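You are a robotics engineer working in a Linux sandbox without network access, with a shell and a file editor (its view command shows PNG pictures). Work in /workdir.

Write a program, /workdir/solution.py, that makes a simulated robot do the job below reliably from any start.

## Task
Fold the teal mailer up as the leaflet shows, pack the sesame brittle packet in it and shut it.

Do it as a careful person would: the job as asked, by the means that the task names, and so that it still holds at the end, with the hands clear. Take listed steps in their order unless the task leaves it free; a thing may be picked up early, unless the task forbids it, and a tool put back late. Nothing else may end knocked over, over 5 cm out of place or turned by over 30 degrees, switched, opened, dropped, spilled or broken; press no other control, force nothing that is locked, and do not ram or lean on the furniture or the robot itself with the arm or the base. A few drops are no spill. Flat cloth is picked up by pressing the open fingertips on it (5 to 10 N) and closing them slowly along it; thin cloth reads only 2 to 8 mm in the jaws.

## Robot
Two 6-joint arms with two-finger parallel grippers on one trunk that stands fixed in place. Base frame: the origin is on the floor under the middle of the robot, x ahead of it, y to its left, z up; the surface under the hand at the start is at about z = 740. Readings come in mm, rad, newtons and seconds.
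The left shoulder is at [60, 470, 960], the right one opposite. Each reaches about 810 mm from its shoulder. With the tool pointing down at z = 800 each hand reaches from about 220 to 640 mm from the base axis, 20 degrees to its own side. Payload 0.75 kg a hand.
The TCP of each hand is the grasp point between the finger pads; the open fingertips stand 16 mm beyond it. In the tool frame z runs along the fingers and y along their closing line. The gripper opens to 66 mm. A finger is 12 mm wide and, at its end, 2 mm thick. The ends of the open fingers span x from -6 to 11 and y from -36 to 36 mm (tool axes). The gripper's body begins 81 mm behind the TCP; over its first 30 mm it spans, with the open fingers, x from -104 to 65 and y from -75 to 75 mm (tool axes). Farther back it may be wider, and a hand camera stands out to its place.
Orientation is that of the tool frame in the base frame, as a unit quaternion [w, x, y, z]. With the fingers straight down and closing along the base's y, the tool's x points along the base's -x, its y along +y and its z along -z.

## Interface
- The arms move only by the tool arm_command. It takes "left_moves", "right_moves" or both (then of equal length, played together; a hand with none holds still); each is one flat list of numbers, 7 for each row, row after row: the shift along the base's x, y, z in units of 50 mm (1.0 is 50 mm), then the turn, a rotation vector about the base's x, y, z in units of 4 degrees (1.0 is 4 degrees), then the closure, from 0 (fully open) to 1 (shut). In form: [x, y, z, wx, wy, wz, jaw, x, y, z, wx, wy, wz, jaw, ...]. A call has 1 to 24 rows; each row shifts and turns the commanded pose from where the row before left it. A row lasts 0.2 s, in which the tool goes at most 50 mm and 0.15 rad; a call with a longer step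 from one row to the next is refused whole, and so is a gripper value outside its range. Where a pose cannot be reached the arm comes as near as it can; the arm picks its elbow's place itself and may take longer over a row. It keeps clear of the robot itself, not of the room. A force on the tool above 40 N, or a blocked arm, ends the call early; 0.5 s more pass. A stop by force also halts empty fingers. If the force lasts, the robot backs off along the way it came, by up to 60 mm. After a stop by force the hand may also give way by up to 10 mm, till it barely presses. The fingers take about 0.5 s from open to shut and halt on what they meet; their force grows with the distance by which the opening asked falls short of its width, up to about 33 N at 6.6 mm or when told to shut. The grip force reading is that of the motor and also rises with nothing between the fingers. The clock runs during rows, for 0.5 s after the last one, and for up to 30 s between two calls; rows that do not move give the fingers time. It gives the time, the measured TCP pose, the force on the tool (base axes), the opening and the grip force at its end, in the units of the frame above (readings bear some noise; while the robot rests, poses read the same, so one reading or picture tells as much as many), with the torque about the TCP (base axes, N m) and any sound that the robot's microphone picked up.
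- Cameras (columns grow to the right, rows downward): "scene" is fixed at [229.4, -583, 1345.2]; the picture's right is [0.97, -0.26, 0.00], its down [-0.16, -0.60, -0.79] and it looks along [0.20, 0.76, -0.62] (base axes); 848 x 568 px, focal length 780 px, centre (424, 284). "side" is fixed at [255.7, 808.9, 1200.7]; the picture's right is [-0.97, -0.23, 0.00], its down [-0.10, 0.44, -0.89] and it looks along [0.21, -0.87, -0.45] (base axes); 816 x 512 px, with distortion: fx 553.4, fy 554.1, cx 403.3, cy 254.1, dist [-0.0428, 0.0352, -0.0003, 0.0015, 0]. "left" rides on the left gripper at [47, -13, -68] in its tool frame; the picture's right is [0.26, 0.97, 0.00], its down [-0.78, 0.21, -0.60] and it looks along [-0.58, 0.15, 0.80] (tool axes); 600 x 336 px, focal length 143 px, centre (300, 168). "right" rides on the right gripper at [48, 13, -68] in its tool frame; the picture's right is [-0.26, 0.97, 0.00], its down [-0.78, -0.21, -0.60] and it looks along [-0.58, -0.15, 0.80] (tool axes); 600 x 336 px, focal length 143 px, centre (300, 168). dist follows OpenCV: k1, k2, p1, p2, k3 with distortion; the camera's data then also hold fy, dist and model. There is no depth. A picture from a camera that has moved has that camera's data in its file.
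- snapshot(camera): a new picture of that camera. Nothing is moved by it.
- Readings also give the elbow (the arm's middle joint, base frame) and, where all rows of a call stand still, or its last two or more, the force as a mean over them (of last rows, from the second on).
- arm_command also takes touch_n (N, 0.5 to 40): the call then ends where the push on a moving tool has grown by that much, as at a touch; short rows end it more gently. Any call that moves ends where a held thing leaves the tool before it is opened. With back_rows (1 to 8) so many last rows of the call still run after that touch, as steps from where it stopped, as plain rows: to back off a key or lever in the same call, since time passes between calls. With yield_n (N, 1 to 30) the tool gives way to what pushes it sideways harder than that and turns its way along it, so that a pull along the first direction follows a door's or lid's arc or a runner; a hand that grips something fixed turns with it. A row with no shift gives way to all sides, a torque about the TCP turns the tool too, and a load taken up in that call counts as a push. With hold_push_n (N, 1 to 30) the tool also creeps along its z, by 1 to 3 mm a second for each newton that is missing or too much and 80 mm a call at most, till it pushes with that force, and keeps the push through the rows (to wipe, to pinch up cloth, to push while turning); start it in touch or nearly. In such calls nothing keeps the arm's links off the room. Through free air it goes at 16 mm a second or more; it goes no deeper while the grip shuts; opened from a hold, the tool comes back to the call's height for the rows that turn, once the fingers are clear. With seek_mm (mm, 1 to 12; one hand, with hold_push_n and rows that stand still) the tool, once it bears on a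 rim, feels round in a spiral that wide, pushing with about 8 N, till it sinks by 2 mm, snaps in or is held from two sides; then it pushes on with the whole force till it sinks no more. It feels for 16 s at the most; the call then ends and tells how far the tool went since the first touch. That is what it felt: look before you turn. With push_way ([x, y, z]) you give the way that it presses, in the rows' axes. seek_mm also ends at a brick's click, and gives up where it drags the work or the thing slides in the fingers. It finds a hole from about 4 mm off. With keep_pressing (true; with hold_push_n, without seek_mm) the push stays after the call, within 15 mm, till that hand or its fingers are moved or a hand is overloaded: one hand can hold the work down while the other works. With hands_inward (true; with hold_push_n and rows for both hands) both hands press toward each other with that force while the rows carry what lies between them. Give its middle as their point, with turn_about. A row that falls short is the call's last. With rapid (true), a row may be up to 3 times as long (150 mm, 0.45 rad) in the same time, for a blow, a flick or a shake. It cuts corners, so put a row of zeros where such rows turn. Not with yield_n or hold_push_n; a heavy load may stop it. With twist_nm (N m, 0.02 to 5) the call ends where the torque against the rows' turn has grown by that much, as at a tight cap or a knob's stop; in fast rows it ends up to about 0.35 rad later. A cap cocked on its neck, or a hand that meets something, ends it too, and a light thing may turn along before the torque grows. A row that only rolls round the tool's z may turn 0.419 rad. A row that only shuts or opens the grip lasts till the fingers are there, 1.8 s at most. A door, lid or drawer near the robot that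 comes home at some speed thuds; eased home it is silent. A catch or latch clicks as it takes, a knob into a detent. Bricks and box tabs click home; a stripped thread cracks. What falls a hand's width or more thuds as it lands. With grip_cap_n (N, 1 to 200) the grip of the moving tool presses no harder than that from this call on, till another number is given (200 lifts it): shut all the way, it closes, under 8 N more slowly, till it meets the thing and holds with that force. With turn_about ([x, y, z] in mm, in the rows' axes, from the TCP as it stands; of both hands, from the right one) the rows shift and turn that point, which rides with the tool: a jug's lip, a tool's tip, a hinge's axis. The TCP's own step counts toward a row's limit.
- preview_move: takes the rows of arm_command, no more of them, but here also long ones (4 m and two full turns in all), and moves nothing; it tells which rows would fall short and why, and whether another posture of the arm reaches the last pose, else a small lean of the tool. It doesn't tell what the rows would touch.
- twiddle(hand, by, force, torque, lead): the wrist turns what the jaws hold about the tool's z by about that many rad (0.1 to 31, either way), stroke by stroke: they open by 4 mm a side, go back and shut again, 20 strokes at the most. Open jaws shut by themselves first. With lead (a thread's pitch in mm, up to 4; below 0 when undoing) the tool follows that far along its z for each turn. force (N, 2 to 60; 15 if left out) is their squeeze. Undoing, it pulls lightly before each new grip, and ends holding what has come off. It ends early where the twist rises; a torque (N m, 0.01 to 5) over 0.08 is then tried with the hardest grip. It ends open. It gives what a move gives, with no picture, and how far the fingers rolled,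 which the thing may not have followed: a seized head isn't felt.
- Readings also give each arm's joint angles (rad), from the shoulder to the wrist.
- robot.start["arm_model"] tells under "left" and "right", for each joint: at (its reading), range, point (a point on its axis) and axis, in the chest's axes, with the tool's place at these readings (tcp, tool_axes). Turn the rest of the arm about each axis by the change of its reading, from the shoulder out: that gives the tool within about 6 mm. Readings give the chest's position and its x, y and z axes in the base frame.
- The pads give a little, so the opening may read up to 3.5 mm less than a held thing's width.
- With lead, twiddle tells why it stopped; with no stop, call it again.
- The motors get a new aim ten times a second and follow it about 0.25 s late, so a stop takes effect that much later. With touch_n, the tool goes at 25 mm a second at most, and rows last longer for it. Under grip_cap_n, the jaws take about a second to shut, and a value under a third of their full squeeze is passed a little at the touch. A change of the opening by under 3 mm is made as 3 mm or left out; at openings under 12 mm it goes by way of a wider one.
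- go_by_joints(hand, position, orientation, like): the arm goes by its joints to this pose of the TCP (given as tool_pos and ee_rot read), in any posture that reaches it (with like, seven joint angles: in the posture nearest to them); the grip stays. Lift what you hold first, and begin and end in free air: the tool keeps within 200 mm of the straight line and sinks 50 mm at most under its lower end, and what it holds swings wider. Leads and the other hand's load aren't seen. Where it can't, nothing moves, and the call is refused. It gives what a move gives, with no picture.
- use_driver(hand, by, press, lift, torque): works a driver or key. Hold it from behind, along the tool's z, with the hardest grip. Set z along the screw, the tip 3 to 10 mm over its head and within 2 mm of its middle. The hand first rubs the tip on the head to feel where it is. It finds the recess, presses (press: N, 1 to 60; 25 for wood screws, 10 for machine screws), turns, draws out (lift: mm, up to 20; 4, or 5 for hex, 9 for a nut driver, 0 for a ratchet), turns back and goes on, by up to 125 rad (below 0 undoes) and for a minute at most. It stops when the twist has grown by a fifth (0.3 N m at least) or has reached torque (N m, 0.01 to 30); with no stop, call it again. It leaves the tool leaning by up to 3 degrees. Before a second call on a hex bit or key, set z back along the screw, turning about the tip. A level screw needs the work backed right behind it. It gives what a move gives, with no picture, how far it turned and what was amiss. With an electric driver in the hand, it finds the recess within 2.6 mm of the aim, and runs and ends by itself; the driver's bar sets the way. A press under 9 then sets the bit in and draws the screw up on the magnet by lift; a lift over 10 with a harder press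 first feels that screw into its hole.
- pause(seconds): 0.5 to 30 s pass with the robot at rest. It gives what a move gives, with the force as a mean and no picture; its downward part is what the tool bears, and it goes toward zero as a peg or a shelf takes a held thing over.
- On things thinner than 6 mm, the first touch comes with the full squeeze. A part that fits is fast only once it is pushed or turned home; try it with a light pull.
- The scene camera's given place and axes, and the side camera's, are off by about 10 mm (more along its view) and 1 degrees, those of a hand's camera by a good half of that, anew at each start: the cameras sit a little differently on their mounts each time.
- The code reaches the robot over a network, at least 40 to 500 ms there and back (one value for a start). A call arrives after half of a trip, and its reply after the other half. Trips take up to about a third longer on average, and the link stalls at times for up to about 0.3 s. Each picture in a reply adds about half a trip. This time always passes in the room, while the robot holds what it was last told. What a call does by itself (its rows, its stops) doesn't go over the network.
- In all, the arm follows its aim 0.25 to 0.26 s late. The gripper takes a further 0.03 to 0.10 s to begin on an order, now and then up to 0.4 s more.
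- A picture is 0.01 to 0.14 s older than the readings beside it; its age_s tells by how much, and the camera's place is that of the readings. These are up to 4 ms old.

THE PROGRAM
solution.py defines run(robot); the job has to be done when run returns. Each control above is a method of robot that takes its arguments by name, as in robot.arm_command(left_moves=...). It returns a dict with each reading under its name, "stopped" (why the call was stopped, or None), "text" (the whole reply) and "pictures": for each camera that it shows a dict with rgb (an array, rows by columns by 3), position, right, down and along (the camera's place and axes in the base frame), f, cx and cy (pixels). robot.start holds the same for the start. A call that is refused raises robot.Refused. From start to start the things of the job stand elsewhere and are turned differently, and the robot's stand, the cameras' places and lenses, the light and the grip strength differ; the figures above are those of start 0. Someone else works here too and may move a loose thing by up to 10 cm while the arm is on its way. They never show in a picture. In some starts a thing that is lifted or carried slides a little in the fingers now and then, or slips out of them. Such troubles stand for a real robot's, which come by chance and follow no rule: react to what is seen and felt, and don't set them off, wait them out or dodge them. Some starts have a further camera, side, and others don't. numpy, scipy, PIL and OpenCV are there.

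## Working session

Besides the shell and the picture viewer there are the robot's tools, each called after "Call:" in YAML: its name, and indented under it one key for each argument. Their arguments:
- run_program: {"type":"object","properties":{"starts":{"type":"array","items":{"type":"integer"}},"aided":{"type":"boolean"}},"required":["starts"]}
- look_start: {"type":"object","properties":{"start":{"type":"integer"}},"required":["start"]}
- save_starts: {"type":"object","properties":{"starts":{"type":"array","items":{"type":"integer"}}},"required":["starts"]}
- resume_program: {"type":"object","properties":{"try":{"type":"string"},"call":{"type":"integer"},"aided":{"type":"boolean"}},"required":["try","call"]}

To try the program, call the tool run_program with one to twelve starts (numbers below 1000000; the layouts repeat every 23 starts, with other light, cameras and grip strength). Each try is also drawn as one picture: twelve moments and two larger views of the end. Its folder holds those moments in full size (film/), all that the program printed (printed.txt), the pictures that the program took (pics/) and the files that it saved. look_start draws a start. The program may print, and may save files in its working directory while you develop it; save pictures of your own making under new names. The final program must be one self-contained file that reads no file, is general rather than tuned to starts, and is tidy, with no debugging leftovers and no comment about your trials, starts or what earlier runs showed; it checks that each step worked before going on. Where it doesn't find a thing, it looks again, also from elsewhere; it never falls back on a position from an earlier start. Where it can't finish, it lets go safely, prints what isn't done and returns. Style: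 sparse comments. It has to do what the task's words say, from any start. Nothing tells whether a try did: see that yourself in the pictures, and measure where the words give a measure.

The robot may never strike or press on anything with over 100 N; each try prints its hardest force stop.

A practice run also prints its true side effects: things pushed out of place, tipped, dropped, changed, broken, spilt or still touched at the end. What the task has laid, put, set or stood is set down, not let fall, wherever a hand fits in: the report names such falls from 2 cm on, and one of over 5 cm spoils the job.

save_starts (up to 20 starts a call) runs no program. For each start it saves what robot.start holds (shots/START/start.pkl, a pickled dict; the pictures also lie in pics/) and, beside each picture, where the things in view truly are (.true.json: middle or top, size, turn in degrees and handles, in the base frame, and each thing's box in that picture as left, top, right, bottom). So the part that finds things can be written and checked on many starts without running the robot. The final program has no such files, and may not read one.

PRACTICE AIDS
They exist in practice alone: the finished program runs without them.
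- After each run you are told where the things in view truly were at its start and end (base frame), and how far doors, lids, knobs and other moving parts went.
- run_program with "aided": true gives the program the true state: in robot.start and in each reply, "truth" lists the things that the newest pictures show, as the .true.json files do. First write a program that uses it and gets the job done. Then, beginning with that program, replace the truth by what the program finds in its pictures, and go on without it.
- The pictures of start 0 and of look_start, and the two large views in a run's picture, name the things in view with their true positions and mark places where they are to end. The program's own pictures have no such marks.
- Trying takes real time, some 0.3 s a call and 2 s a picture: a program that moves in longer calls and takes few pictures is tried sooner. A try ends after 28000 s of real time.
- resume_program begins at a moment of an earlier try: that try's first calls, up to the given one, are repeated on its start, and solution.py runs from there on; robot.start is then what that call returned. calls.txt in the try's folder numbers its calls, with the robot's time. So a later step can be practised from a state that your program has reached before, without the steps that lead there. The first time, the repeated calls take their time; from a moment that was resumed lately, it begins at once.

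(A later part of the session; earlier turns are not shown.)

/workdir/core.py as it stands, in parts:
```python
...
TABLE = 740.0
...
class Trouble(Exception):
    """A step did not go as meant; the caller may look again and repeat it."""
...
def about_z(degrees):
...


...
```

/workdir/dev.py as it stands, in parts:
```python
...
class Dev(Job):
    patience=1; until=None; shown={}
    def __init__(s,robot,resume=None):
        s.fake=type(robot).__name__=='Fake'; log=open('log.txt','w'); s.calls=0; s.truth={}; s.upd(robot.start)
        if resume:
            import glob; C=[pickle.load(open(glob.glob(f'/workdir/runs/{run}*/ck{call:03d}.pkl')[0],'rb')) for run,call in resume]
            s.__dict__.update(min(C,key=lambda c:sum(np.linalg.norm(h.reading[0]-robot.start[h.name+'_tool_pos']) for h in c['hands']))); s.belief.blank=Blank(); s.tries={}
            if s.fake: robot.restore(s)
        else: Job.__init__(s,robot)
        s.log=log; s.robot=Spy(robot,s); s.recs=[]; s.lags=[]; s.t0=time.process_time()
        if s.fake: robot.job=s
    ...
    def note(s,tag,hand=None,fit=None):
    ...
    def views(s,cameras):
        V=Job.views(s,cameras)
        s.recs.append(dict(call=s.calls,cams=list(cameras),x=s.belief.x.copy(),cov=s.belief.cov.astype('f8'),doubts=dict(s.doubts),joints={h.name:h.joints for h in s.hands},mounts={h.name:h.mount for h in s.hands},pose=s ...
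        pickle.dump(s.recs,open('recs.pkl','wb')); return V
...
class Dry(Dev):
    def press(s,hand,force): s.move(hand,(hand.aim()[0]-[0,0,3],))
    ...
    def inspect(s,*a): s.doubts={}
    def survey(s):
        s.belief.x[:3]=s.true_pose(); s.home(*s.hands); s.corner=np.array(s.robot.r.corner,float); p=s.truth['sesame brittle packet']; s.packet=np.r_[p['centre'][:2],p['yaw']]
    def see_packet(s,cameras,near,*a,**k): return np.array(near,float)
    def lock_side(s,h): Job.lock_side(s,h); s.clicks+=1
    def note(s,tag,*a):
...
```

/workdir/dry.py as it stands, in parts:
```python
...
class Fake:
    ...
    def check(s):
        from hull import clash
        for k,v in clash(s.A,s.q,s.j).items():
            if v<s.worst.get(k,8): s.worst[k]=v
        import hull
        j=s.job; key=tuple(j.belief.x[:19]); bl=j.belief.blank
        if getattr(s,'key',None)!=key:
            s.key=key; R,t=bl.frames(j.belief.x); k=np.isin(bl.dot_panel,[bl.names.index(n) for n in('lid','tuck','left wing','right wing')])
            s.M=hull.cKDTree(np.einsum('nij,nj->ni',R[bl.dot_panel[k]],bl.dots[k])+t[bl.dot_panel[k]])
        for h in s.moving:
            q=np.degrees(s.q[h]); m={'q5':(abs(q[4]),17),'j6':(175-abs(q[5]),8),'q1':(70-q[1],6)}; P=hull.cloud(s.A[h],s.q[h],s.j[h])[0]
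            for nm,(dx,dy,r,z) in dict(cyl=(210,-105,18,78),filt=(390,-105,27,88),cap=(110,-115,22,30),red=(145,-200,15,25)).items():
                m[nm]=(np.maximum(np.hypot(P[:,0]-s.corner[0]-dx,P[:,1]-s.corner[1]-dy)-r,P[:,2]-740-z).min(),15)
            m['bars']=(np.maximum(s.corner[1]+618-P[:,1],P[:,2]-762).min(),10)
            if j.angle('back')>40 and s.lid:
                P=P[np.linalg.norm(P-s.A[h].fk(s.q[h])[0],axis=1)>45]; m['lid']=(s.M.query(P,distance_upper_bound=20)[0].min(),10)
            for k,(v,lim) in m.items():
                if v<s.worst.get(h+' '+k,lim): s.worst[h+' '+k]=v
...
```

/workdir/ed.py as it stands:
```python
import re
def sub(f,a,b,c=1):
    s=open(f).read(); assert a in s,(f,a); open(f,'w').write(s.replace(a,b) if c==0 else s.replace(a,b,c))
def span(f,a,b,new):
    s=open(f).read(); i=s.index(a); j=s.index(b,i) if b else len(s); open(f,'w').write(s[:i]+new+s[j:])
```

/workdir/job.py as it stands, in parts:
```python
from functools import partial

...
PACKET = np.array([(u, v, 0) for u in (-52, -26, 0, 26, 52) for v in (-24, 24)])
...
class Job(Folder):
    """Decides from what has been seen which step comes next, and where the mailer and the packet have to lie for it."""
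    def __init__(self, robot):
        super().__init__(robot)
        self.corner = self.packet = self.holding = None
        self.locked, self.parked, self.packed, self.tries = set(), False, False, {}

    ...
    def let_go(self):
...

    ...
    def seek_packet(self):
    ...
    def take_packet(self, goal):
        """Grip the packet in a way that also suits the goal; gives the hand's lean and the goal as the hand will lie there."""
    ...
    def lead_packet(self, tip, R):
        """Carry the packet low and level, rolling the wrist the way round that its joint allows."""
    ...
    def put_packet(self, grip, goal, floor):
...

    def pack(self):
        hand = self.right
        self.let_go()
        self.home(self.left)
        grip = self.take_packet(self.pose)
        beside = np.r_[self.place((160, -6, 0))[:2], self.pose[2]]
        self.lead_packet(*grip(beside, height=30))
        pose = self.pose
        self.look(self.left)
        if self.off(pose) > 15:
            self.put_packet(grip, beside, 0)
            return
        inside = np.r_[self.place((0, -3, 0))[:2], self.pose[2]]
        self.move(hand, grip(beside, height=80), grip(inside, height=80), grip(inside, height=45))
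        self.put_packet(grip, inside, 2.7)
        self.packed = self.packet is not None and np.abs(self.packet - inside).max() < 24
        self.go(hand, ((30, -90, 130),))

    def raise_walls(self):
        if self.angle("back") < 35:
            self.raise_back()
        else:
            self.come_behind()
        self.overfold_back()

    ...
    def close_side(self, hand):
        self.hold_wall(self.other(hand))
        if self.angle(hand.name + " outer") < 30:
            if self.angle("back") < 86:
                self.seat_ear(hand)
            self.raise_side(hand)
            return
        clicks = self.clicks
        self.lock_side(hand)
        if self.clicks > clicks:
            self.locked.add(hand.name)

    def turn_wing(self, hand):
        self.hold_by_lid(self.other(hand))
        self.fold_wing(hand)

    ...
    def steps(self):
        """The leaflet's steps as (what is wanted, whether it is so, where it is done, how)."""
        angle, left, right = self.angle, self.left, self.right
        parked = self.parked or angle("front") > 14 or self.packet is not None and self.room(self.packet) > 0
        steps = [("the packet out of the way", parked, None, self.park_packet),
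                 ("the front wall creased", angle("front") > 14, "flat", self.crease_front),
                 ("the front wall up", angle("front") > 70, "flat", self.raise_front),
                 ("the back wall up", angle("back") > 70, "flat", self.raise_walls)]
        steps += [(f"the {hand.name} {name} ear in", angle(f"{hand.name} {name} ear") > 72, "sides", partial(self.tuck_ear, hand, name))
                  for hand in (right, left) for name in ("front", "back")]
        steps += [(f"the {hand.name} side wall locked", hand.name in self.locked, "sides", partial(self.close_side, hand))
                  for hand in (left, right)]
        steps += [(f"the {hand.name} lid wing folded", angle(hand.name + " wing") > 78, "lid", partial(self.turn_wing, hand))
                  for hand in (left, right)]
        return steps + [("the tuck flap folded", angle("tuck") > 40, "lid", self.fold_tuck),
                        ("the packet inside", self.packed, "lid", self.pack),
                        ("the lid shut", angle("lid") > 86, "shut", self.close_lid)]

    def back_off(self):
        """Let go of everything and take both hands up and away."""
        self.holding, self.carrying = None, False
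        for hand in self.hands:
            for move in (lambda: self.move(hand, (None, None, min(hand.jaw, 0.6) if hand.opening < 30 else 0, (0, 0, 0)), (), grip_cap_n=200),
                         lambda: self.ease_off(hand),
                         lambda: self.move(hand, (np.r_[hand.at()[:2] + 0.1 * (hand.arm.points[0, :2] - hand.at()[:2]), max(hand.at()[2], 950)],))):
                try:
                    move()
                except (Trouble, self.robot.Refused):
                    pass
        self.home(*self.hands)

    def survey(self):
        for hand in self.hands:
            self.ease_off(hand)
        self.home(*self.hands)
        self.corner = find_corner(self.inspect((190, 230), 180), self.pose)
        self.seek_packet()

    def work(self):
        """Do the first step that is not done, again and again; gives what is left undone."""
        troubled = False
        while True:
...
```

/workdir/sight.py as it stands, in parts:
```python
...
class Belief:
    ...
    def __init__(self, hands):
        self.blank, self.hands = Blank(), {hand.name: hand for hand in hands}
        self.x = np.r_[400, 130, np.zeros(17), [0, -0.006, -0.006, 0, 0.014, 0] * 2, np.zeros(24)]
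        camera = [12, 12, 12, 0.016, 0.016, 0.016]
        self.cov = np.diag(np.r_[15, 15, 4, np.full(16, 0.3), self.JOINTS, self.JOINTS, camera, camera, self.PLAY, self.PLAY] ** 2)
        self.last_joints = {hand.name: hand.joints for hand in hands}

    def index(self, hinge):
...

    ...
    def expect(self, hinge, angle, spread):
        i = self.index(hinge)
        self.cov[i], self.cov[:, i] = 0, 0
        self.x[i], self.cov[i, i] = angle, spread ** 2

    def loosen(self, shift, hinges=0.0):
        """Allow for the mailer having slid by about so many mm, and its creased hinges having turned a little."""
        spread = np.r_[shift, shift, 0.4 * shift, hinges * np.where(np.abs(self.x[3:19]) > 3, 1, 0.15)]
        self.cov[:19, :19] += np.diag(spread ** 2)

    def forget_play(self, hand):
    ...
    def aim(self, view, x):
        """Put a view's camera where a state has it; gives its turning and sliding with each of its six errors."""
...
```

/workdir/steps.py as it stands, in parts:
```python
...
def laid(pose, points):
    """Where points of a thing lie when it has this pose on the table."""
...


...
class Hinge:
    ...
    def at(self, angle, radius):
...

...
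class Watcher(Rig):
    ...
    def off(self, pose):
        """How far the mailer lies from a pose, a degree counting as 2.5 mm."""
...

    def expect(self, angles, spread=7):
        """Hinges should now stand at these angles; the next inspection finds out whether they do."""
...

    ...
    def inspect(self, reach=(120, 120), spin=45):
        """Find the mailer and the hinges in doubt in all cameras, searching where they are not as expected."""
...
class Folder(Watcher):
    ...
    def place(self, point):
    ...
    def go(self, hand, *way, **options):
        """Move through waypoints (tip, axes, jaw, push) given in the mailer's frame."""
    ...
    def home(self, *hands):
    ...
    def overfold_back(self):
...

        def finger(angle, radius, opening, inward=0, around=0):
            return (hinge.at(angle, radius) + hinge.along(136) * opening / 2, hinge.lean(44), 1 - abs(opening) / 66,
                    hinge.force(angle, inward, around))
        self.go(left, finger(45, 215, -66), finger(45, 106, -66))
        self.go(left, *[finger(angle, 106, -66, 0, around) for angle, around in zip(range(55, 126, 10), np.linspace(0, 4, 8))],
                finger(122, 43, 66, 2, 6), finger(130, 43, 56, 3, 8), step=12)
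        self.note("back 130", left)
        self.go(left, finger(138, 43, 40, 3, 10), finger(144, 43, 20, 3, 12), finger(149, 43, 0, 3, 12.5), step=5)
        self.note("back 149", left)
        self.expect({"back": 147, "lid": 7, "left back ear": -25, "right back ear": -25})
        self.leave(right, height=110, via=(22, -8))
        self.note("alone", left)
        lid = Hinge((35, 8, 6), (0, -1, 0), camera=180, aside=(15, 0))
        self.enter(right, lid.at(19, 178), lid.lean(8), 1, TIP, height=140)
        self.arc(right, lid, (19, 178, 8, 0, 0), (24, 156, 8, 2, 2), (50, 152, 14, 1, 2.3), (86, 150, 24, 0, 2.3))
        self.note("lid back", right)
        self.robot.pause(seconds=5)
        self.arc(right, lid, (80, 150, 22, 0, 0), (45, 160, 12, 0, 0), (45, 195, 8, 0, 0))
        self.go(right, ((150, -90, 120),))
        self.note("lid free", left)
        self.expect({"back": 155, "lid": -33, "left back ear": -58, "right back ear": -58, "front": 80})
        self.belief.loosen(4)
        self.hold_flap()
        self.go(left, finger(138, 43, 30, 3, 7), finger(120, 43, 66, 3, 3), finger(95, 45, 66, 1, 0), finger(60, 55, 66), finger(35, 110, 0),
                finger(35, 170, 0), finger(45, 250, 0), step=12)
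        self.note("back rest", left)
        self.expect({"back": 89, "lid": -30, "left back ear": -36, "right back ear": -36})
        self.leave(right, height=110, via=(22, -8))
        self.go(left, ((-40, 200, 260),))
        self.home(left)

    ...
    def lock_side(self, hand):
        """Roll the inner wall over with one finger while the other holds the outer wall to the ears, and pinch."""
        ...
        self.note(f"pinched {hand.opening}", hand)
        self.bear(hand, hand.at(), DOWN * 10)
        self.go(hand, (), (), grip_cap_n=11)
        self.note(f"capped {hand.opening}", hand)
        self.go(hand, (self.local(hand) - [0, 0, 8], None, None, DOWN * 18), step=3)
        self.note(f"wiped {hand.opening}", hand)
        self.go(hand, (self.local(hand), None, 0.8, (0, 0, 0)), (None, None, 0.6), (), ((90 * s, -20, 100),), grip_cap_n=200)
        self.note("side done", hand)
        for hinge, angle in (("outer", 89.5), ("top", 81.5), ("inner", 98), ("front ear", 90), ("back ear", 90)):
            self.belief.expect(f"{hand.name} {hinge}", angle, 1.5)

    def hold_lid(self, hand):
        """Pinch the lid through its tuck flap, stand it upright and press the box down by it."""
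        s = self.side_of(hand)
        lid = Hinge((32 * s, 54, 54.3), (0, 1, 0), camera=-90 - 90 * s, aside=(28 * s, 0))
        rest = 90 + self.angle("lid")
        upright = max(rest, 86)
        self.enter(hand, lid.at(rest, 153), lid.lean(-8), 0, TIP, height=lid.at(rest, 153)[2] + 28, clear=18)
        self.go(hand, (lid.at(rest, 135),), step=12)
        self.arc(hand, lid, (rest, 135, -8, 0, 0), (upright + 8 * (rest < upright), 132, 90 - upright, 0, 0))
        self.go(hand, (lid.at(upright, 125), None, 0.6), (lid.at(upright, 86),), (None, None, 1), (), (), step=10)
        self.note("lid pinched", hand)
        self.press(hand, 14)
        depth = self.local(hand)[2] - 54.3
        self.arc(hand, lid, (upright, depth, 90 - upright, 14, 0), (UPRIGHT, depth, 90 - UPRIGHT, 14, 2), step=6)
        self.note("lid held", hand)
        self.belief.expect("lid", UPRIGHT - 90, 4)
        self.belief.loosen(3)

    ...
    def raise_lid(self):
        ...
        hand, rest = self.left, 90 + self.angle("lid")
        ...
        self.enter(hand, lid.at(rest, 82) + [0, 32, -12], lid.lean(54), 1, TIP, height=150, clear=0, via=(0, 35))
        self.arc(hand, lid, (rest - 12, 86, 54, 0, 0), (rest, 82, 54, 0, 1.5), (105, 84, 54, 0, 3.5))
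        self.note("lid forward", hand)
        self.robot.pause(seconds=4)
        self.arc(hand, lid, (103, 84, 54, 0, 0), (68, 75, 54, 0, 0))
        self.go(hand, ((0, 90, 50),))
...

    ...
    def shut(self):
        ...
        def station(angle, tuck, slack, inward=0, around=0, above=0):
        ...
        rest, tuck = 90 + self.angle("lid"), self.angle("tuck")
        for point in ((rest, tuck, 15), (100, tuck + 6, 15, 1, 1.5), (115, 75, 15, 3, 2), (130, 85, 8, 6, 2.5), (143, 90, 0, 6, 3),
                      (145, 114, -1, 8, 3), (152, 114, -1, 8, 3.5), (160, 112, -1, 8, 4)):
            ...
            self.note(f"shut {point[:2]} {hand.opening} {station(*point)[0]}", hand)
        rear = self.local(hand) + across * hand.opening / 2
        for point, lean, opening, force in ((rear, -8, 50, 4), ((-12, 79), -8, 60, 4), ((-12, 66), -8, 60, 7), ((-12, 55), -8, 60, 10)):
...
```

View /workdir/tmp/m.png

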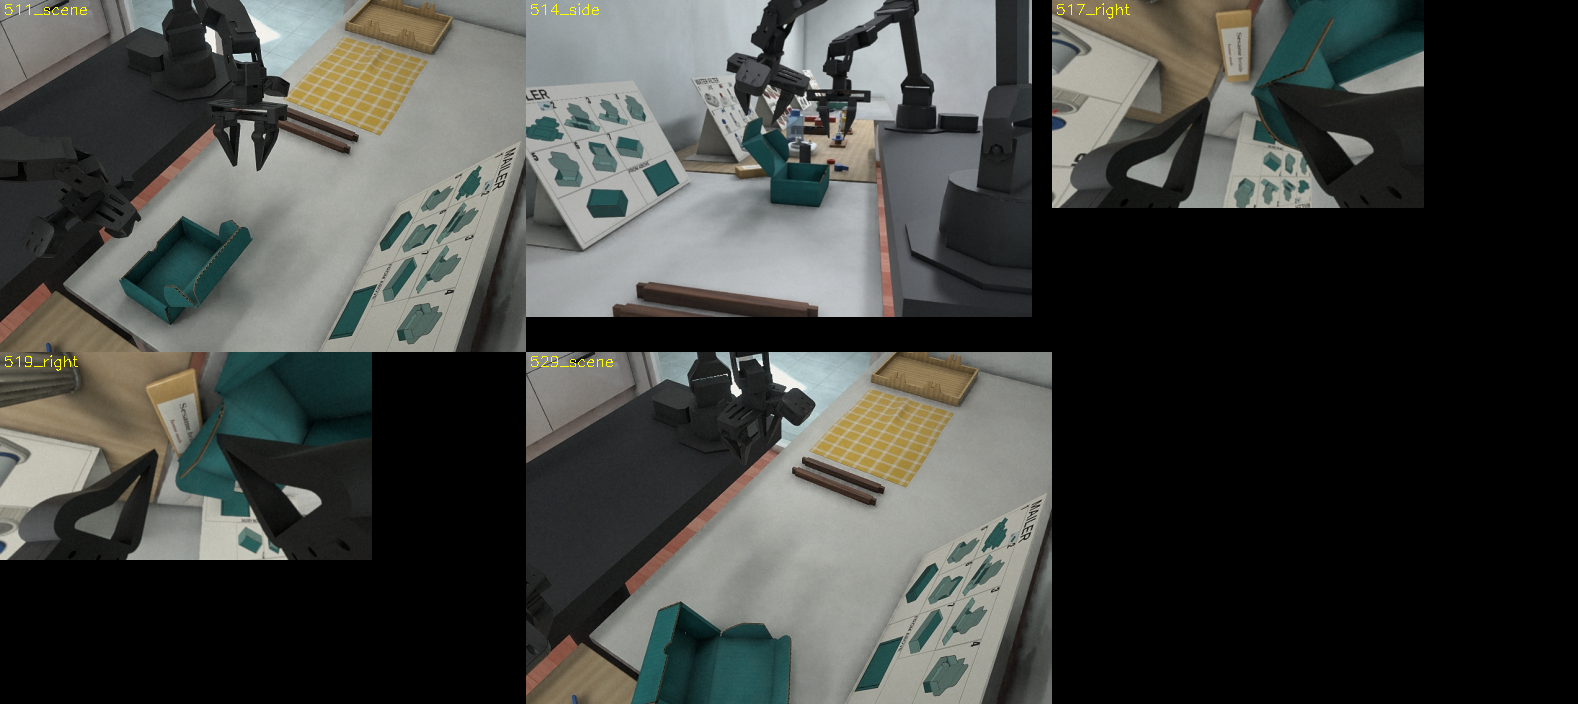

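```bash
cd /workdir && python3 - <<'E'
from ed import *
sub('sight.py','''        self.last_joints = {hand.name: hand.joints for hand in hands}
''','''        self.last_joints, self.free = {hand.name: hand.joints for hand in hands}, np.ones(19)
''')
sub('sight.py','''        self.cov[:19, :19] += np.diag(spread ** 2)
''','''        self.cov[:19, :19] += np.diag(self.free * spread ** 2)
''')
sub('sight.py','''        i = self.index(hinge)
        self.cov[i], self.cov[:, i] = 0, 0
        self.x[i], self.cov[i, i] = angle, spread ** 2
''','''        i = self.index(hinge)
        if self.free[i]:
            self.cov[i], self.cov[:, i] = 0, 0
            self.x[i], self.cov[i, i] = angle, spread ** 2

    def fix(self, hinge, angle):
        self.expect(hinge, angle, 0.3)
        self.free[self.index(hinge)] = 0
''')
sub('steps.py','finger(138, 43, 40, 3, 10), finger(144, 43, 20, 3, 12), finger(149, 43, 0, 3, 12.5)','finger(138, 43, 40, 4, 10), finger(144, 43, 20, 5, 12), finger(149, 43, 0, 5, 13.5)')
sub('steps.py','self.expect({"back": 155, "lid": -33, "left back ear": -58, "right back ear": -58, "front": 80})','self.expect({"back": 150, "lid": -30, "left back ear": -38, "right back ear": -38, "front": 81}, 9)')
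sub('steps.py','self.expect({"back": 89, "lid": -30, "left back ear": -36, "right back ear": -36})','self.expect({"back": 88, "lid": -26, "left back ear": -25, "right back ear": -25}, 9)')
span('steps.py','''        for hinge, angle in (("outer", 89.5)''','''\n    def hold_lid''','')
sub('steps.py','(rest, 82, 54, 0, 1.5), (105, 84, 54, 0, 3.5))','(rest, 82, 54, 0, 1.5), (101, 84, 54, 0, 3.5))')
sub('steps.py','(103, 84, 54, 0, 0), (68,','(99, 84, 54, 0, 0), (68,')
span('steps.py','''        for point in ((rest, tuck, 15), (100''','''        rear = self.local''','''        way = ((100, tuck + 6, 15, 1, 1.5), (115, 75, 15, 3, 2), (130, 85, 8, 6, 2.5), (143, 90, 0, 6, 3))
        for point in ((rest, tuck, 15), *(point for point in way if point[0] > rest),
                      (145, 114, -1, 8, 3), (152, 114, -1, 8, 3.5), (160, 112, -1, 8, 4)):
            self.go(hand, station(*point), step=5)
            self.note(f"shut {point[0]:.0f} {hand.opening}", hand)
''')
span('job.py','    def pack(self):','    def raise_walls','''    def in_box(self):
        if self.packet is None:
            return False
        u, v, _ = ((laid(self.packet, PACKET) - self.place((0, 0, 0))) @ about_z(self.pose[2])).T
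        return np.abs(u).max() < 82 and np.abs(v).max() < 58

    def pack(self):
        hand = self.right
        self.let_go()
        if self.packet is None:
            self.seek_packet()
        if not self.in_box():
            pose, grip = self.pose, self.take_packet(self.pose)
            self.inspect()
            if self.off(pose) > 30:
                raise Trouble("the mailer has moved")
            inside = np.r_[self.place((0, -3, 0))[:2], self.pose[2]]
            self.move(hand, (np.r_[hand.aim()[0][:2], TABLE + 86],))
            self.lead_packet(*grip(inside, height=86))
            self.move(hand, grip(inside, height=45))
            self.put_packet(grip, inside, 2.7)
            self.go(hand, ((30, -90, 130),))
        self.packed = self.in_box()

''')
span('job.py','''        clicks = self.clicks''','    def turn_wing','''        clicks, side = self.clicks, hand.name + " "
        try:
            self.lock_side(hand)
        finally:
            if self.clicks == clicks:
                self.expect({side + "outer": 60, side + "top": 55, side + "inner": 55}, 12)
            else:
                for hinge, angle in (("outer", 89.5), ("top", 82), ("inner", 97.5), ("front ear", 89.5), ("back ear", 89.5)):
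                    self.belief.fix(side + hinge, angle)
                for hinge in ("front", "back"):
                    self.belief.expect(hinge, 89.5, 1)

''')
sub('job.py','self.locked, self.parked, self.packed, self.tries = set(), False, False, {}','self.parked, self.packed, self.tries = False, False, {}')
sub('job.py','''hand.name in self.locked, "sides", partial(self.close_side, hand))
                  for hand''','''angle(hand.name + " outer") > 86 and angle(hand.name + " inner") > 90,
                   "sides", partial(self.close_side, hand)) for hand''')
sub('job.py','''("the back wall up", angle("back") > 70, "flat"''','''("the back wall up", angle("back") > 66 and (angle("lid") < -12 or angle("right front ear") > 40), "flat"''')
sub('job.py','''self.packed, "lid", self.pack)''','''self.packed, "shut", self.pack)''')
span('job.py','    def back_off(self):','    def survey','''    def back_off(self):
        """Set down what is carried, let go of everything and take both hands up and away."""
        def set_down(hand):
            if carrying and hand is self.right and 42 < hand.opening < 52:
                self.move(hand, (np.r_[hand.at()[:2], TABLE + 19],), step=8, touch_n=12)
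                self.press(hand, 4)

        def unclasp(hand):
            self.move(hand, (hand.at(), None, max(min(hand.jaw, 0.87 - hand.opening / 66), 0), (0, 0, 0)), (), (), grip_cap_n=200)

        def draw_out(hand):
            self.move(hand, (hand.at() - hand.R[:, 2] * np.clip(930 - hand.at()[2], 5, 90),))

        def rise(hand):
            self.move(hand, (np.r_[0.9 * hand.at()[:2] + 0.1 * hand.arm.points[0, :2], max(hand.at()[2], 950)],))
        carrying, self.holding, self.carrying = self.carrying, None, False
        for hand in sorted(self.hands, key=lambda hand: np.linalg.norm(hand.push) > 9):
            for move in (set_down, unclasp, self.ease_off, draw_out, rise):
                with suppress(Trouble, self.robot.Refused):
                    move(hand)
        self.home(*self.hands)

''')
sub('job.py','from functools import partial','from contextlib import suppress\nfrom functools import partial')
sub('dev.py','def lock_side(s,h): Job.lock_side(s,h); s.clicks+=1','def lock_side(s,h): Job.lock_side(s,h); s.clicks+=2')
sub('dev.py','most=2','most=3'); sub('dev.py','patience=1','patience=3')
sub('dev.py',"s.tries={}","s.tries={}; s.belief.__dict__.setdefault('free',np.ones(19))")
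sub('dry.py',"m['lid']=(s.M.query(P,distance_upper_bound=20)[0].min(),10)","m['lid']=(s.M.query(P,distance_upper_bound=20)[0].min(),10)")
E
sed -n '/def put_packet/,/def in_box/p' job.py; ./sol ""; W=900 LID=lid ./dd 5 20 13 18
```

```text
    def put_packet(self, grip, goal, floor):
        hand = self.right
        self.move(hand, grip(goal, height=floor + 19), step=8)
        self.press(hand, 4)
        self.carrying = False
        self.note(f"packet down {hand.opening}", hand)
        self.move(hand, (None, None, 0.15, (0, 0, 0)), (), (), grip(goal, height=70), (*grip(goal, height=115), 0), grip_cap_n=200)
        self.packet = self.see_packet(["right"], goal, (40, 40), top=TABLE + floor + 26)

    def park_packet(self):
        place = self.parking_place()
        grip = self.take_packet(place)
        self.lead_packet(*grip(place, height=30))
        self.put_packet(grip, place, 0)
        self.parked = self.packet is not None and np.abs(self.packet - place).max() < 20

    def in_box(self):
5 (187, -110) dry ok 308
   fold_ear:341 Lq5=15 | fold_ear:345 Lq5=14 | lock_side:401 Lq5=17 | lock_side:403 Lq5=17 | slip_under:210 Rcyl=15 | slip_under:212 Rcyl=15 | raise_side:380 hands=8 | raise_side:382 hands=8 | fold_wing:455 Llid=4 Rlid=4 | fold_wing:458 Llid=4 Rlid=4 | release_lid:440 Rlid=2 | hold_lid:429 Llid=4 | hold_lid:431 Llid=4 | hold_lid:433 Llid=2 | tilt_lid:467 Llid=1 | crease_tuck:478 Llid=2 | crease_tuck:481 Llid=1 | crease_tuck:484 Llid=1 | slide:546 Rlid=0 | put_packet:195 Rlid=9 | raise_lid:494 Llid=0 | raise_lid:497 Llid=1 | raise_lid:498 Llid=3 | shut:527 Rlid=5 | shut:531 Rlid=5
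20 (337, -210) dry ok 308
   fold_wing:455 Llid=4 Rlid=4 | fold_wing:458 Llid=4 Rlid=4 | release_lid:440 Rlid=1 | hold_lid:429 Llid=4 | hold_lid:431 Llid=4 | hold_lid:433 Llid=2 | tilt_lid:467 Llid=1 | crease_tuck:478 Llid=1 | crease_tuck:481 Llid=1 | crease_tuck:484 Llid=1 | slide:546 Rlid=1 | put_packet:195 Rlid=9 | raise_lid:494 Llid=0 | raise_lid:497 Llid=1 | raise_lid:498 Llid=3 | shut:527 Rlid=5 | shut:531 Rlid=5
13 (187, -310) dry ok 299
   slip_under:210 Lbars=7 | slip_under:212 Lbars=7 | fold_wing:455 Llid=4 Rlid=4 | fold_wing:458 Llid=4 Rlid=4 | release_lid:440 Rlid=1 | hold_lid:429 Llid=4 | hold_lid:431 Llid=4 | hold_lid:433 Llid=2 | tilt_lid:467 Llid=2 | crease_tuck:478 Llid=1 | crease_tuck:481 Llid=1 | crease_tuck:484 Llid=1 | slide:546 Rlid=0 | put_packet:195 Rlid=10 | raise_lid:494 Llid=0 | raise_lid:497 Llid=1 | raise_lid:498 Llid=3 | shut:527 Rlid=5 | shut:531 Rlid=4
18 (287, -260) dry ok 293
   fold_wing:455 Llid=4 Rlid=4 | fold_wing:458 Llid=4 Rlid=4 | release_lid:440 Rlid=1 | hold_lid:429 Llid=4 | hold_lid:431 Llid=4 | hold_lid:433 Llid=2 | tilt_lid:467 Llid=2 | crease_tuck:478 Llid=1 | crease_tuck:481 Llid=1 | crease_tuck:484 Llid=1 | slide:546 Rlid=0 | put_packet:195 Rlid=10 | raise_lid:494 Llid=0 | raise_lid:497 Llid=1 | raise_lid:498 Llid=3 | shut:527 Rlid=5 | shut:531 Rlid=4
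```

```bash
cd /workdir && wc -l core.py sight.py steps.py job.py dev.py && cat sol && cat lg && cat job.py
```

```text
  280 core.py
  373 sight.py
  590 steps.py
  355 job.py
   69 dev.py
 1667 total
#!/bin/bash
# sol "until" run:call ...
U=$1; shift; L=""; for a in "$@"; do L="$L('${a%:*}',${a#*:}),"; done
printf "import sys; sys.path.insert(0,'/workdir')\nfrom dev import *\ndef run(robot):\n    Make(robot,[$L]).go_on('$U')\n" > /workdir/solution.py
#!/bin/bash
# lg [width] [count of runs] [exclude regex]
for R in $(ls -d /workdir/runs/* | tail -${2:-1}); do echo "#### $(basename $R)"; grep -Ev "${3:-^$}" $R/log.txt | cut -c1-${1:-230}; done
from contextlib import suppress
from functools import partial

from steps import *

PACKET = np.array([(u, v, 0) for u in (-52, -26, 0, 26, 52) for v in (-24, 24)])

BODY = np.array([(x, s * y, z) for s in (-1, 1)
                 for x, y, z in ((-104, 30, -97), (-35, 75, -97), (35, 75, -97), (65, 30, -74), (-32, 68, -70), (22, 68, -70))])


class Job(Folder):
    """Decides from what has been seen which step comes next, and where the mailer and the packet have to lie for it."""

    def __init__(self, robot):
        super().__init__(robot)
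        self.corner = self.packet = self.holding = None
        self.parked, self.packed, self.tries = False, False, {}

    def other(self, hand):
        return self.left if hand is self.right else self.right

    def station(self, name):
        """Poses that both arms work well in, on the table and clear of what stands on the next one."""
        x, y = self.corner
        return np.array({"flat": (max(378, x + 75), min(max(50, y + 190), y + 340), -38),
                         "sides": (max(388, x + 74), min(max(40, y + 230), 120), -90),
                         "lid": (max(368, x + 70), max(5, y + 140), -90),
                         "shut": (max(375, x + 70), max(-15, y + 120), -15)}[name], float)

    def let_go(self):
        holding, self.holding = self.holding, None
        if holding:
            (self.unclamp if holding[1] == "wall" else self.release_lid)(holding[0])

    def hold_wall(self, hand):
        if self.holding != (hand, "wall"):
            self.let_go()
            self.clamp(hand)
            self.holding = (hand, "wall")

    def hold_by_lid(self, hand):
        if self.holding != (hand, "lid"):
            if self.angle("lid") < -15:
                self.hold_wall(self.other(hand))
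            else:
                self.let_go()
            self.hold_lid(hand)
            self.let_go()
            self.holding = (hand, "lid")

    def bring_to(self, name):
        goal = self.station(name)
        for _ in range(9):
            on_table = self.place([(-45, -60, 0), (45, -60, 0)])[:, 0].min() > self.corner[0] or name == "flat"
            if on_table and self.off(goal) < (14 if self.angle("front") < 14 else 32 if name == "flat" else 20):
                return
            self.let_go()
            if self.angle("front") < 60:
                self.drag(self.next_drag(goal), self.corner[0])
            else:
                self.carry(goal)
            self.inspect()
        raise Trouble("the mailer does not stay where it is put")

    def next_drag(self, goal):
        """Far turns are made in parts, and only where the blank has room to swing."""
        here, there, spin = laid(self.pose, MIDDLE), laid(goal, MIDDLE), wrap(goal[2] - self.pose[2])
        far = np.linalg.norm(there - here)
        spin = np.clip(spin, *np.array([-1, 1]) * np.interp(far, (25, 80), (45, 8)))
        middle, yaw = here + (there - here) * min(1, 110 / (far + 1e-9)), self.pose[2] + spin
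        return np.r_[(middle - about_z(yaw) @ MIDDLE)[:2], yaw]

    def room(self, packet):
        """How far a packet would lie from all that the folding sweeps over."""
        flat, sides, corners = self.station("flat"), self.station("sides"), laid(packet, PACKET)
        swept = [laid(flat, MIDDLE), laid(flat, (0, 0, 0)), laid(sides, (0, 0, 0))]
        room = (np.linalg.norm(corners[:, None] - swept, axis=2) - [222, 210, 215]).min()
        blank = np.concatenate([laid(pose, self.belief.blank.rim[::4]) for pose in between(self.pose, [*flat[:2], self.pose[2]], 4)])
        return min(room, np.linalg.norm(corners[:, None] - blank, axis=2).min() - 12)

    def parking_place(self):
        x, y = self.corner
        places = []
        for place in np.mgrid[max(x + 50, 340):min(x + 420, 600):10, max(y - 30, -250):0:10, -135:1:45].reshape(3, -1).T:
            corners = laid(place, PACKET)
            room = min(self.room(place), corners[:, 0].min() - x - 10, corners[:, 1].min() - y + 60)
            places.append((min(room, 22) - 0.02 * np.hypot(place[0] - 490, place[1] + 200) - 0.3 * max(y - place[1], 0), tuple(place)))
        for _, place in sorted(places, reverse=True):
            if any(self.ease(place, flip, lean) > 3 for flip in (0, 180) for lean in (-8, 0, 8)):
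                return np.array(place)
        raise Trouble("there is no place for the packet")

    def grip(self, pose, flip, lean, height):
        """Tip and axes of the hand over a packet; it leans along the packet, toward its camera's side."""
        away = np.r_[pose[:2] - self.right.arm.points[0, :2], 0]
        tilt, axes = np.interp(np.linalg.norm(away), (580, 660), (0, 0.2)) * np.cross(DOWN, unit(away)), about_z(pose[2] + flip)
        if height < 100:
            tilt = axes[:, 0] * (tilt @ axes[:, 0])
        return np.array([*pose[:2], TABLE + height]), turn(tilt) @ axes @ tool_axes(lean, 0, 0)

    def ease(self, pose, flip, lean):
        """How well the arm reaches a grip, and how clear the hand stays of whatever stands on the next table."""
        grips = [self.grip(pose, flip, lean, height) for height in (13, 52, 115)]
        body = grips[0][0] + BODY @ grips[0][1].T
        clear = np.maximum(body[:, 1] - self.corner[1] + 70, body[:, 2] - TABLE - 98).min()
        for grip in grips:
            clear = min(clear, self.right.ease(*grip)) if clear > -10 else clear
        return clear

    def see_packet(self, cameras, near, reach, least=0.45, top=TABLE + 26):
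        """The packet's pose, with the yaw nearest to that of the pose where it is looked for."""
        pose = find_packet(self.views(cameras), near, reach, least, top)
        self.note(f"packet seen {pose}")
        return None if pose is None else np.r_[pose[:2], near[2] + wrap(2 * (pose[2] - near[2])) / 2]

    def seek_packet(self):
        hand, (x, y) = self.right, self.corner
        hand.tip = TIP
        for spot, lean in (((330, -200, 990), -8), ((430, y + 90, 930), -20), ((400, y + 230, 950), -20)):
            self.play({hand: hand.swing(np.array(spot), tool_axes(lean, -8, 180), 0)})
            self.packet = self.see_packet(self.cameras, (440, y + 200, 0), (250, 340), 0.36)
            if self.packet is not None:
                return
        raise Trouble("the packet is nowhere to be seen")

    def draw_packet(self):
        """Draw a packet that lies too far off for a grip toward the shoulder, under a fingertip."""
        hand, pose = self.right, self.packet
        toward = np.r_[unit(hand.arm.points[0, :2] - pose[:2]), 0]
        spot = max((laid(pose, (u, 0, 26)) for u in (-30, 0, 30)), key=lambda point: point @ toward)
        axes = tool_axes(*toward[:2] * 38, 180)
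        self.play({hand: hand.swing(spot - DOWN * 70 + toward * 15, axes, 1)})
        self.packet = self.see_packet(["right"], pose, (110, 110))
        if self.packet is None or np.abs(self.packet - pose).max() > 12:
            return
        self.move(hand, (spot - DOWN * 25,), (spot - DOWN * 6,), step=8)
        self.press(hand, 4)
        self.move(hand, (hand.at() + toward * 90, tool_axes(*toward[:2] * 24, 180), None, DOWN * 4 + toward), step=10)
        self.move(hand, (hand.at() - DOWN * 8, None, None, (0, 0, 0)), (hand.at() - DOWN * 90,))
        self.packet = self.see_packet(["right"], pose + toward * 80, (110, 110))

    def take_packet(self, goal):
        """Grip the packet in a way that also suits the goal; gives the hand's lean and the goal as the hand will lie there."""
        hand = self.right
        hand.tip = TIP
        for _ in range(6):
            if self.packet is None:
                self.seek_packet()
            aim, leans = self.packet, (0, 8, -8, 16, -16, 26, -26)
            here, there = ({(flip, lean): min(self.ease(pose, flip, lean), 10) for flip in (0, 180) for lean in leans} for pose in (aim, goal))
            merit, flip, last, lean = max((here[a, lean] + there[b, lean] - 0.2 * abs(lean) - 0.015 * abs(wrap(aim[2] + a - goal[2] - b)), a, b, lean)
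                                          for a, lean in here for b in (0, 180))
            if merit < -5:
                self.draw_packet()
                continue
            self.play({hand: hand.swing(*self.grip(aim, flip, lean, 115), 0)})
            self.packet = self.see_packet(["right"], aim, (110, 110))
            if self.packet is not None and np.abs(self.packet - aim).max() < 25:
                self.move(hand, self.grip(self.packet, flip, lean, 52))
                closer = self.see_packet(["right"], self.packet, (12, 12))
                if closer is not None:
                    break
                self.move(hand, self.grip(self.packet, flip, lean, 115))
        else:
            raise Trouble("the packet is not where it was seen")
        self.packet = None
        self.move(hand, self.grip(closer, flip, lean, 36), self.grip(closer, flip, lean, 13), step=8)
        self.move(hand, (None, None, 1), *[()] * 6, grip_cap_n=14)
        if not 42 < hand.opening < 52:
            raise Trouble("the packet is not in the fingers")
        self.carrying = True
        self.move(hand, self.grip(closer, flip, lean, 30), step=10)
        return partial(self.grip, flip=last, lean=lean)

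    def lead_packet(self, tip, R):
        """Carry the packet low and level, rolling the wrist the way round that its joint allows."""
        hand = self.right
        here, axes = hand.aim()
        goal = hand.arm.posture(tip - R @ TIP, R)
        if goal is None:
            raise Trouble("the packet's place is out of reach")
        spin = np.degrees(rotvec(R @ axes.T)[2])
        roll = np.degrees(goal[5] - hand.q[5] - (goal[0] - hand.q[0]) * hand.arm.axes[0, 2] / hand.arm.axes[5, 2]) * hand.arm.axes[5, 2]
        spin += 360 * round((roll - spin) / 360)
        rest = rotvec(R @ (about_z(spin) @ axes).T)
        self.move(hand, *[(here + (tip - here) * k, turn(rest * k) @ about_z(spin * k) @ axes) for k in np.linspace(0, 1, 5)[1:]])

    def put_packet(self, grip, goal, floor):
        hand = self.right
        self.move(hand, grip(goal, height=floor + 19), step=8)
        self.press(hand, 4)
        self.carrying = False
        self.note(f"packet down {hand.opening}", hand)
        self.move(hand, (None, None, 0.15, (0, 0, 0)), (), (), grip(goal, height=70), (*grip(goal, height=115), 0), grip_cap_n=200)
        self.packet = self.see_packet(["right"], goal, (40, 40), top=TABLE + floor + 26)

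    def park_packet(self):
        place = self.parking_place()
        grip = self.take_packet(place)
        self.lead_packet(*grip(place, height=30))
        self.put_packet(grip, place, 0)
        self.parked = self.packet is not None and np.abs(self.packet - place).max() < 20

    def in_box(self):
        if self.packet is None:
            return False
        u, v, _ = ((laid(self.packet, PACKET) - self.place((0, 0, 0))) @ about_z(self.pose[2])).T
        return np.abs(u).max() < 82 and np.abs(v).max() < 58

    def pack(self):
        hand = self.right
        self.let_go()
        if self.packet is None:
            self.seek_packet()
        if not self.in_box():
            pose, grip = self.pose, self.take_packet(self.pose)
            self.inspect()
            if self.off(pose) > 30:
                raise Trouble("the mailer has moved")
            inside = np.r_[self.place((0, -3, 0))[:2], self.pose[2]]
            self.move(hand, (np.r_[hand.aim()[0][:2], TABLE + 86],))
            self.lead_packet(*grip(inside, height=86))
            self.move(hand, grip(inside, height=45))
            self.put_packet(grip, inside, 2.7)
            self.go(hand, ((30, -90, 130),))
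        self.packed = self.in_box()

    def raise_walls(self):
        if self.angle("back") < 35:
            self.raise_back()
        else:
            self.come_behind()
        self.overfold_back()

    def tuck_ear(self, hand, name):
        self.hold_wall(self.other(hand))
        self.fold_ear(hand, name)

    def close_side(self, hand):
        self.hold_wall(self.other(hand))
        if self.angle(hand.name + " outer") < 30:
            if self.angle("back") < 86:
                self.seat_ear(hand)
            self.raise_side(hand)
            return
        clicks, side = self.clicks, hand.name + " "
        try:
            self.lock_side(hand)
        finally:
            if self.clicks == clicks:
                self.expect({side + "outer": 60, side + "top": 55, side + "inner": 55}, 12)
            else:
                for hinge, angle in (("outer", 89.5), ("top", 82), ("inner", 97.5), ("front ear", 89.5), ("back ear", 89.5)):
                    self.belief.fix(side + hinge, angle)
                for hinge in ("front", "back"):
                    self.belief.expect(hinge, 89.5, 1)

    def turn_wing(self, hand):
        self.hold_by_lid(self.other(hand))
        self.fold_wing(hand)

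    def fold_tuck(self):
        self.hold_by_lid(self.left)
        self.tilt_lid(self.left, 80)
        self.clamp(self.right)
        self.holding = (self.right, "wall")
        self.crease_tuck(self.left, 80)
        self.let_go()

    def close_lid(self):
        if self.angle("lid") < -15:
            self.hold_wall(self.right)
            self.raise_lid()
            self.let_go()
            return
        self.let_go()
        self.back_up()
        self.shut()

    def steps(self):
        """The leaflet's steps as (what is wanted, whether it is so, where it is done, how)."""
        angle, left, right = self.angle, self.left, self.right
        parked = self.parked or angle("front") > 14 or self.packet is not None and self.room(self.packet) > 0
        steps = [("the packet out of the way", parked, None, self.park_packet),
                 ("the front wall creased", angle("front") > 14, "flat", self.crease_front),
                 ("the front wall up", angle("front") > 70, "flat", self.raise_front),
                 ("the back wall up", angle("back") > 66 and (angle("lid") < -12 or angle("right front ear") > 40), "flat", self.raise_walls)]
        steps += [(f"the {hand.name} {name} ear in", angle(f"{hand.name} {name} ear") > 72, "sides", partial(self.tuck_ear, hand, name))
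                  for hand in (right, left) for name in ("front", "back")]
        steps += [(f"the {hand.name} side wall locked", angle(hand.name + " outer") > 86 and angle(hand.name + " inner") > 90,
                   "sides", partial(self.close_side, hand)) for hand in (left, right)]
        steps += [(f"the {hand.name} lid wing folded", angle(hand.name + " wing") > 78, "lid", partial(self.turn_wing, hand))
                  for hand in (left, right)]
        return steps + [("the tuck flap folded", angle("tuck") > 40, "lid", self.fold_tuck),
                        ("the packet inside", self.packed, "shut", self.pack),
                        ("the lid shut", angle("lid") > 86, "shut", self.close_lid)]

    def back_off(self):
        """Set down what is carried, let go of everything and take both hands up and away."""
        def set_down(hand):
            if carrying and hand is self.right and 42 < hand.opening < 52:
                self.move(hand, (np.r_[hand.at()[:2], TABLE + 19],), step=8, touch_n=12)
                self.press(hand, 4)

        def unclasp(hand):
            self.move(hand, (hand.at(), None, max(min(hand.jaw, 0.87 - hand.opening / 66), 0), (0, 0, 0)), (), (), grip_cap_n=200)

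        def draw_out(hand):
            self.move(hand, (hand.at() - hand.R[:, 2] * np.clip(930 - hand.at()[2], 5, 90),))

        def rise(hand):
            self.move(hand, (np.r_[0.9 * hand.at()[:2] + 0.1 * hand.arm.points[0, :2], max(hand.at()[2], 950)],))
        carrying, self.holding, self.carrying = self.carrying, None, False
        for hand in sorted(self.hands, key=lambda hand: np.linalg.norm(hand.push) > 9):
            for move in (set_down, unclasp, self.ease_off, draw_out, rise):
                with suppress(Trouble, self.robot.Refused):
                    move(hand)
        self.home(*self.hands)

    def survey(self):
        for hand in self.hands:
            self.ease_off(hand)
        self.home(*self.hands)
        self.corner = find_corner(self.inspect((190, 230), 180), self.pose)
        self.seek_packet()

    def work(self):
        """Do the first step that is not done, again and again; gives what is left undone."""
        troubled = False
        while True:
            try:
                if troubled:
                    self.back_off()
                    self.inspect()
                troubled, what = False, "the mailer found"
                if self.corner is None:
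                    self.survey()
                left = [step for step in self.steps() if not step[1]]
                if not left:
                    return []
                what, _, station, how = left[0]
                if self.tries.get(what, 0) >= 5:
                    return [step[0] for step in left]
                self.begin(what)
                self.tries[what] = self.tries.get(what, 0) + 1
                if station:
                    self.bring_to(station)
                how()
                self.inspect()
            except (Trouble, self.robot.Refused) as trouble:
                self.note(f"TROUBLE {trouble}")
                troubled, self.tries[None] = True, self.tries.get(None, 0) + 1
                if self.tries[None] > self.patience:
                    return [step[0] for step in self.steps() if not step[1]] if self.corner is not None else ["the mailer found"]
```

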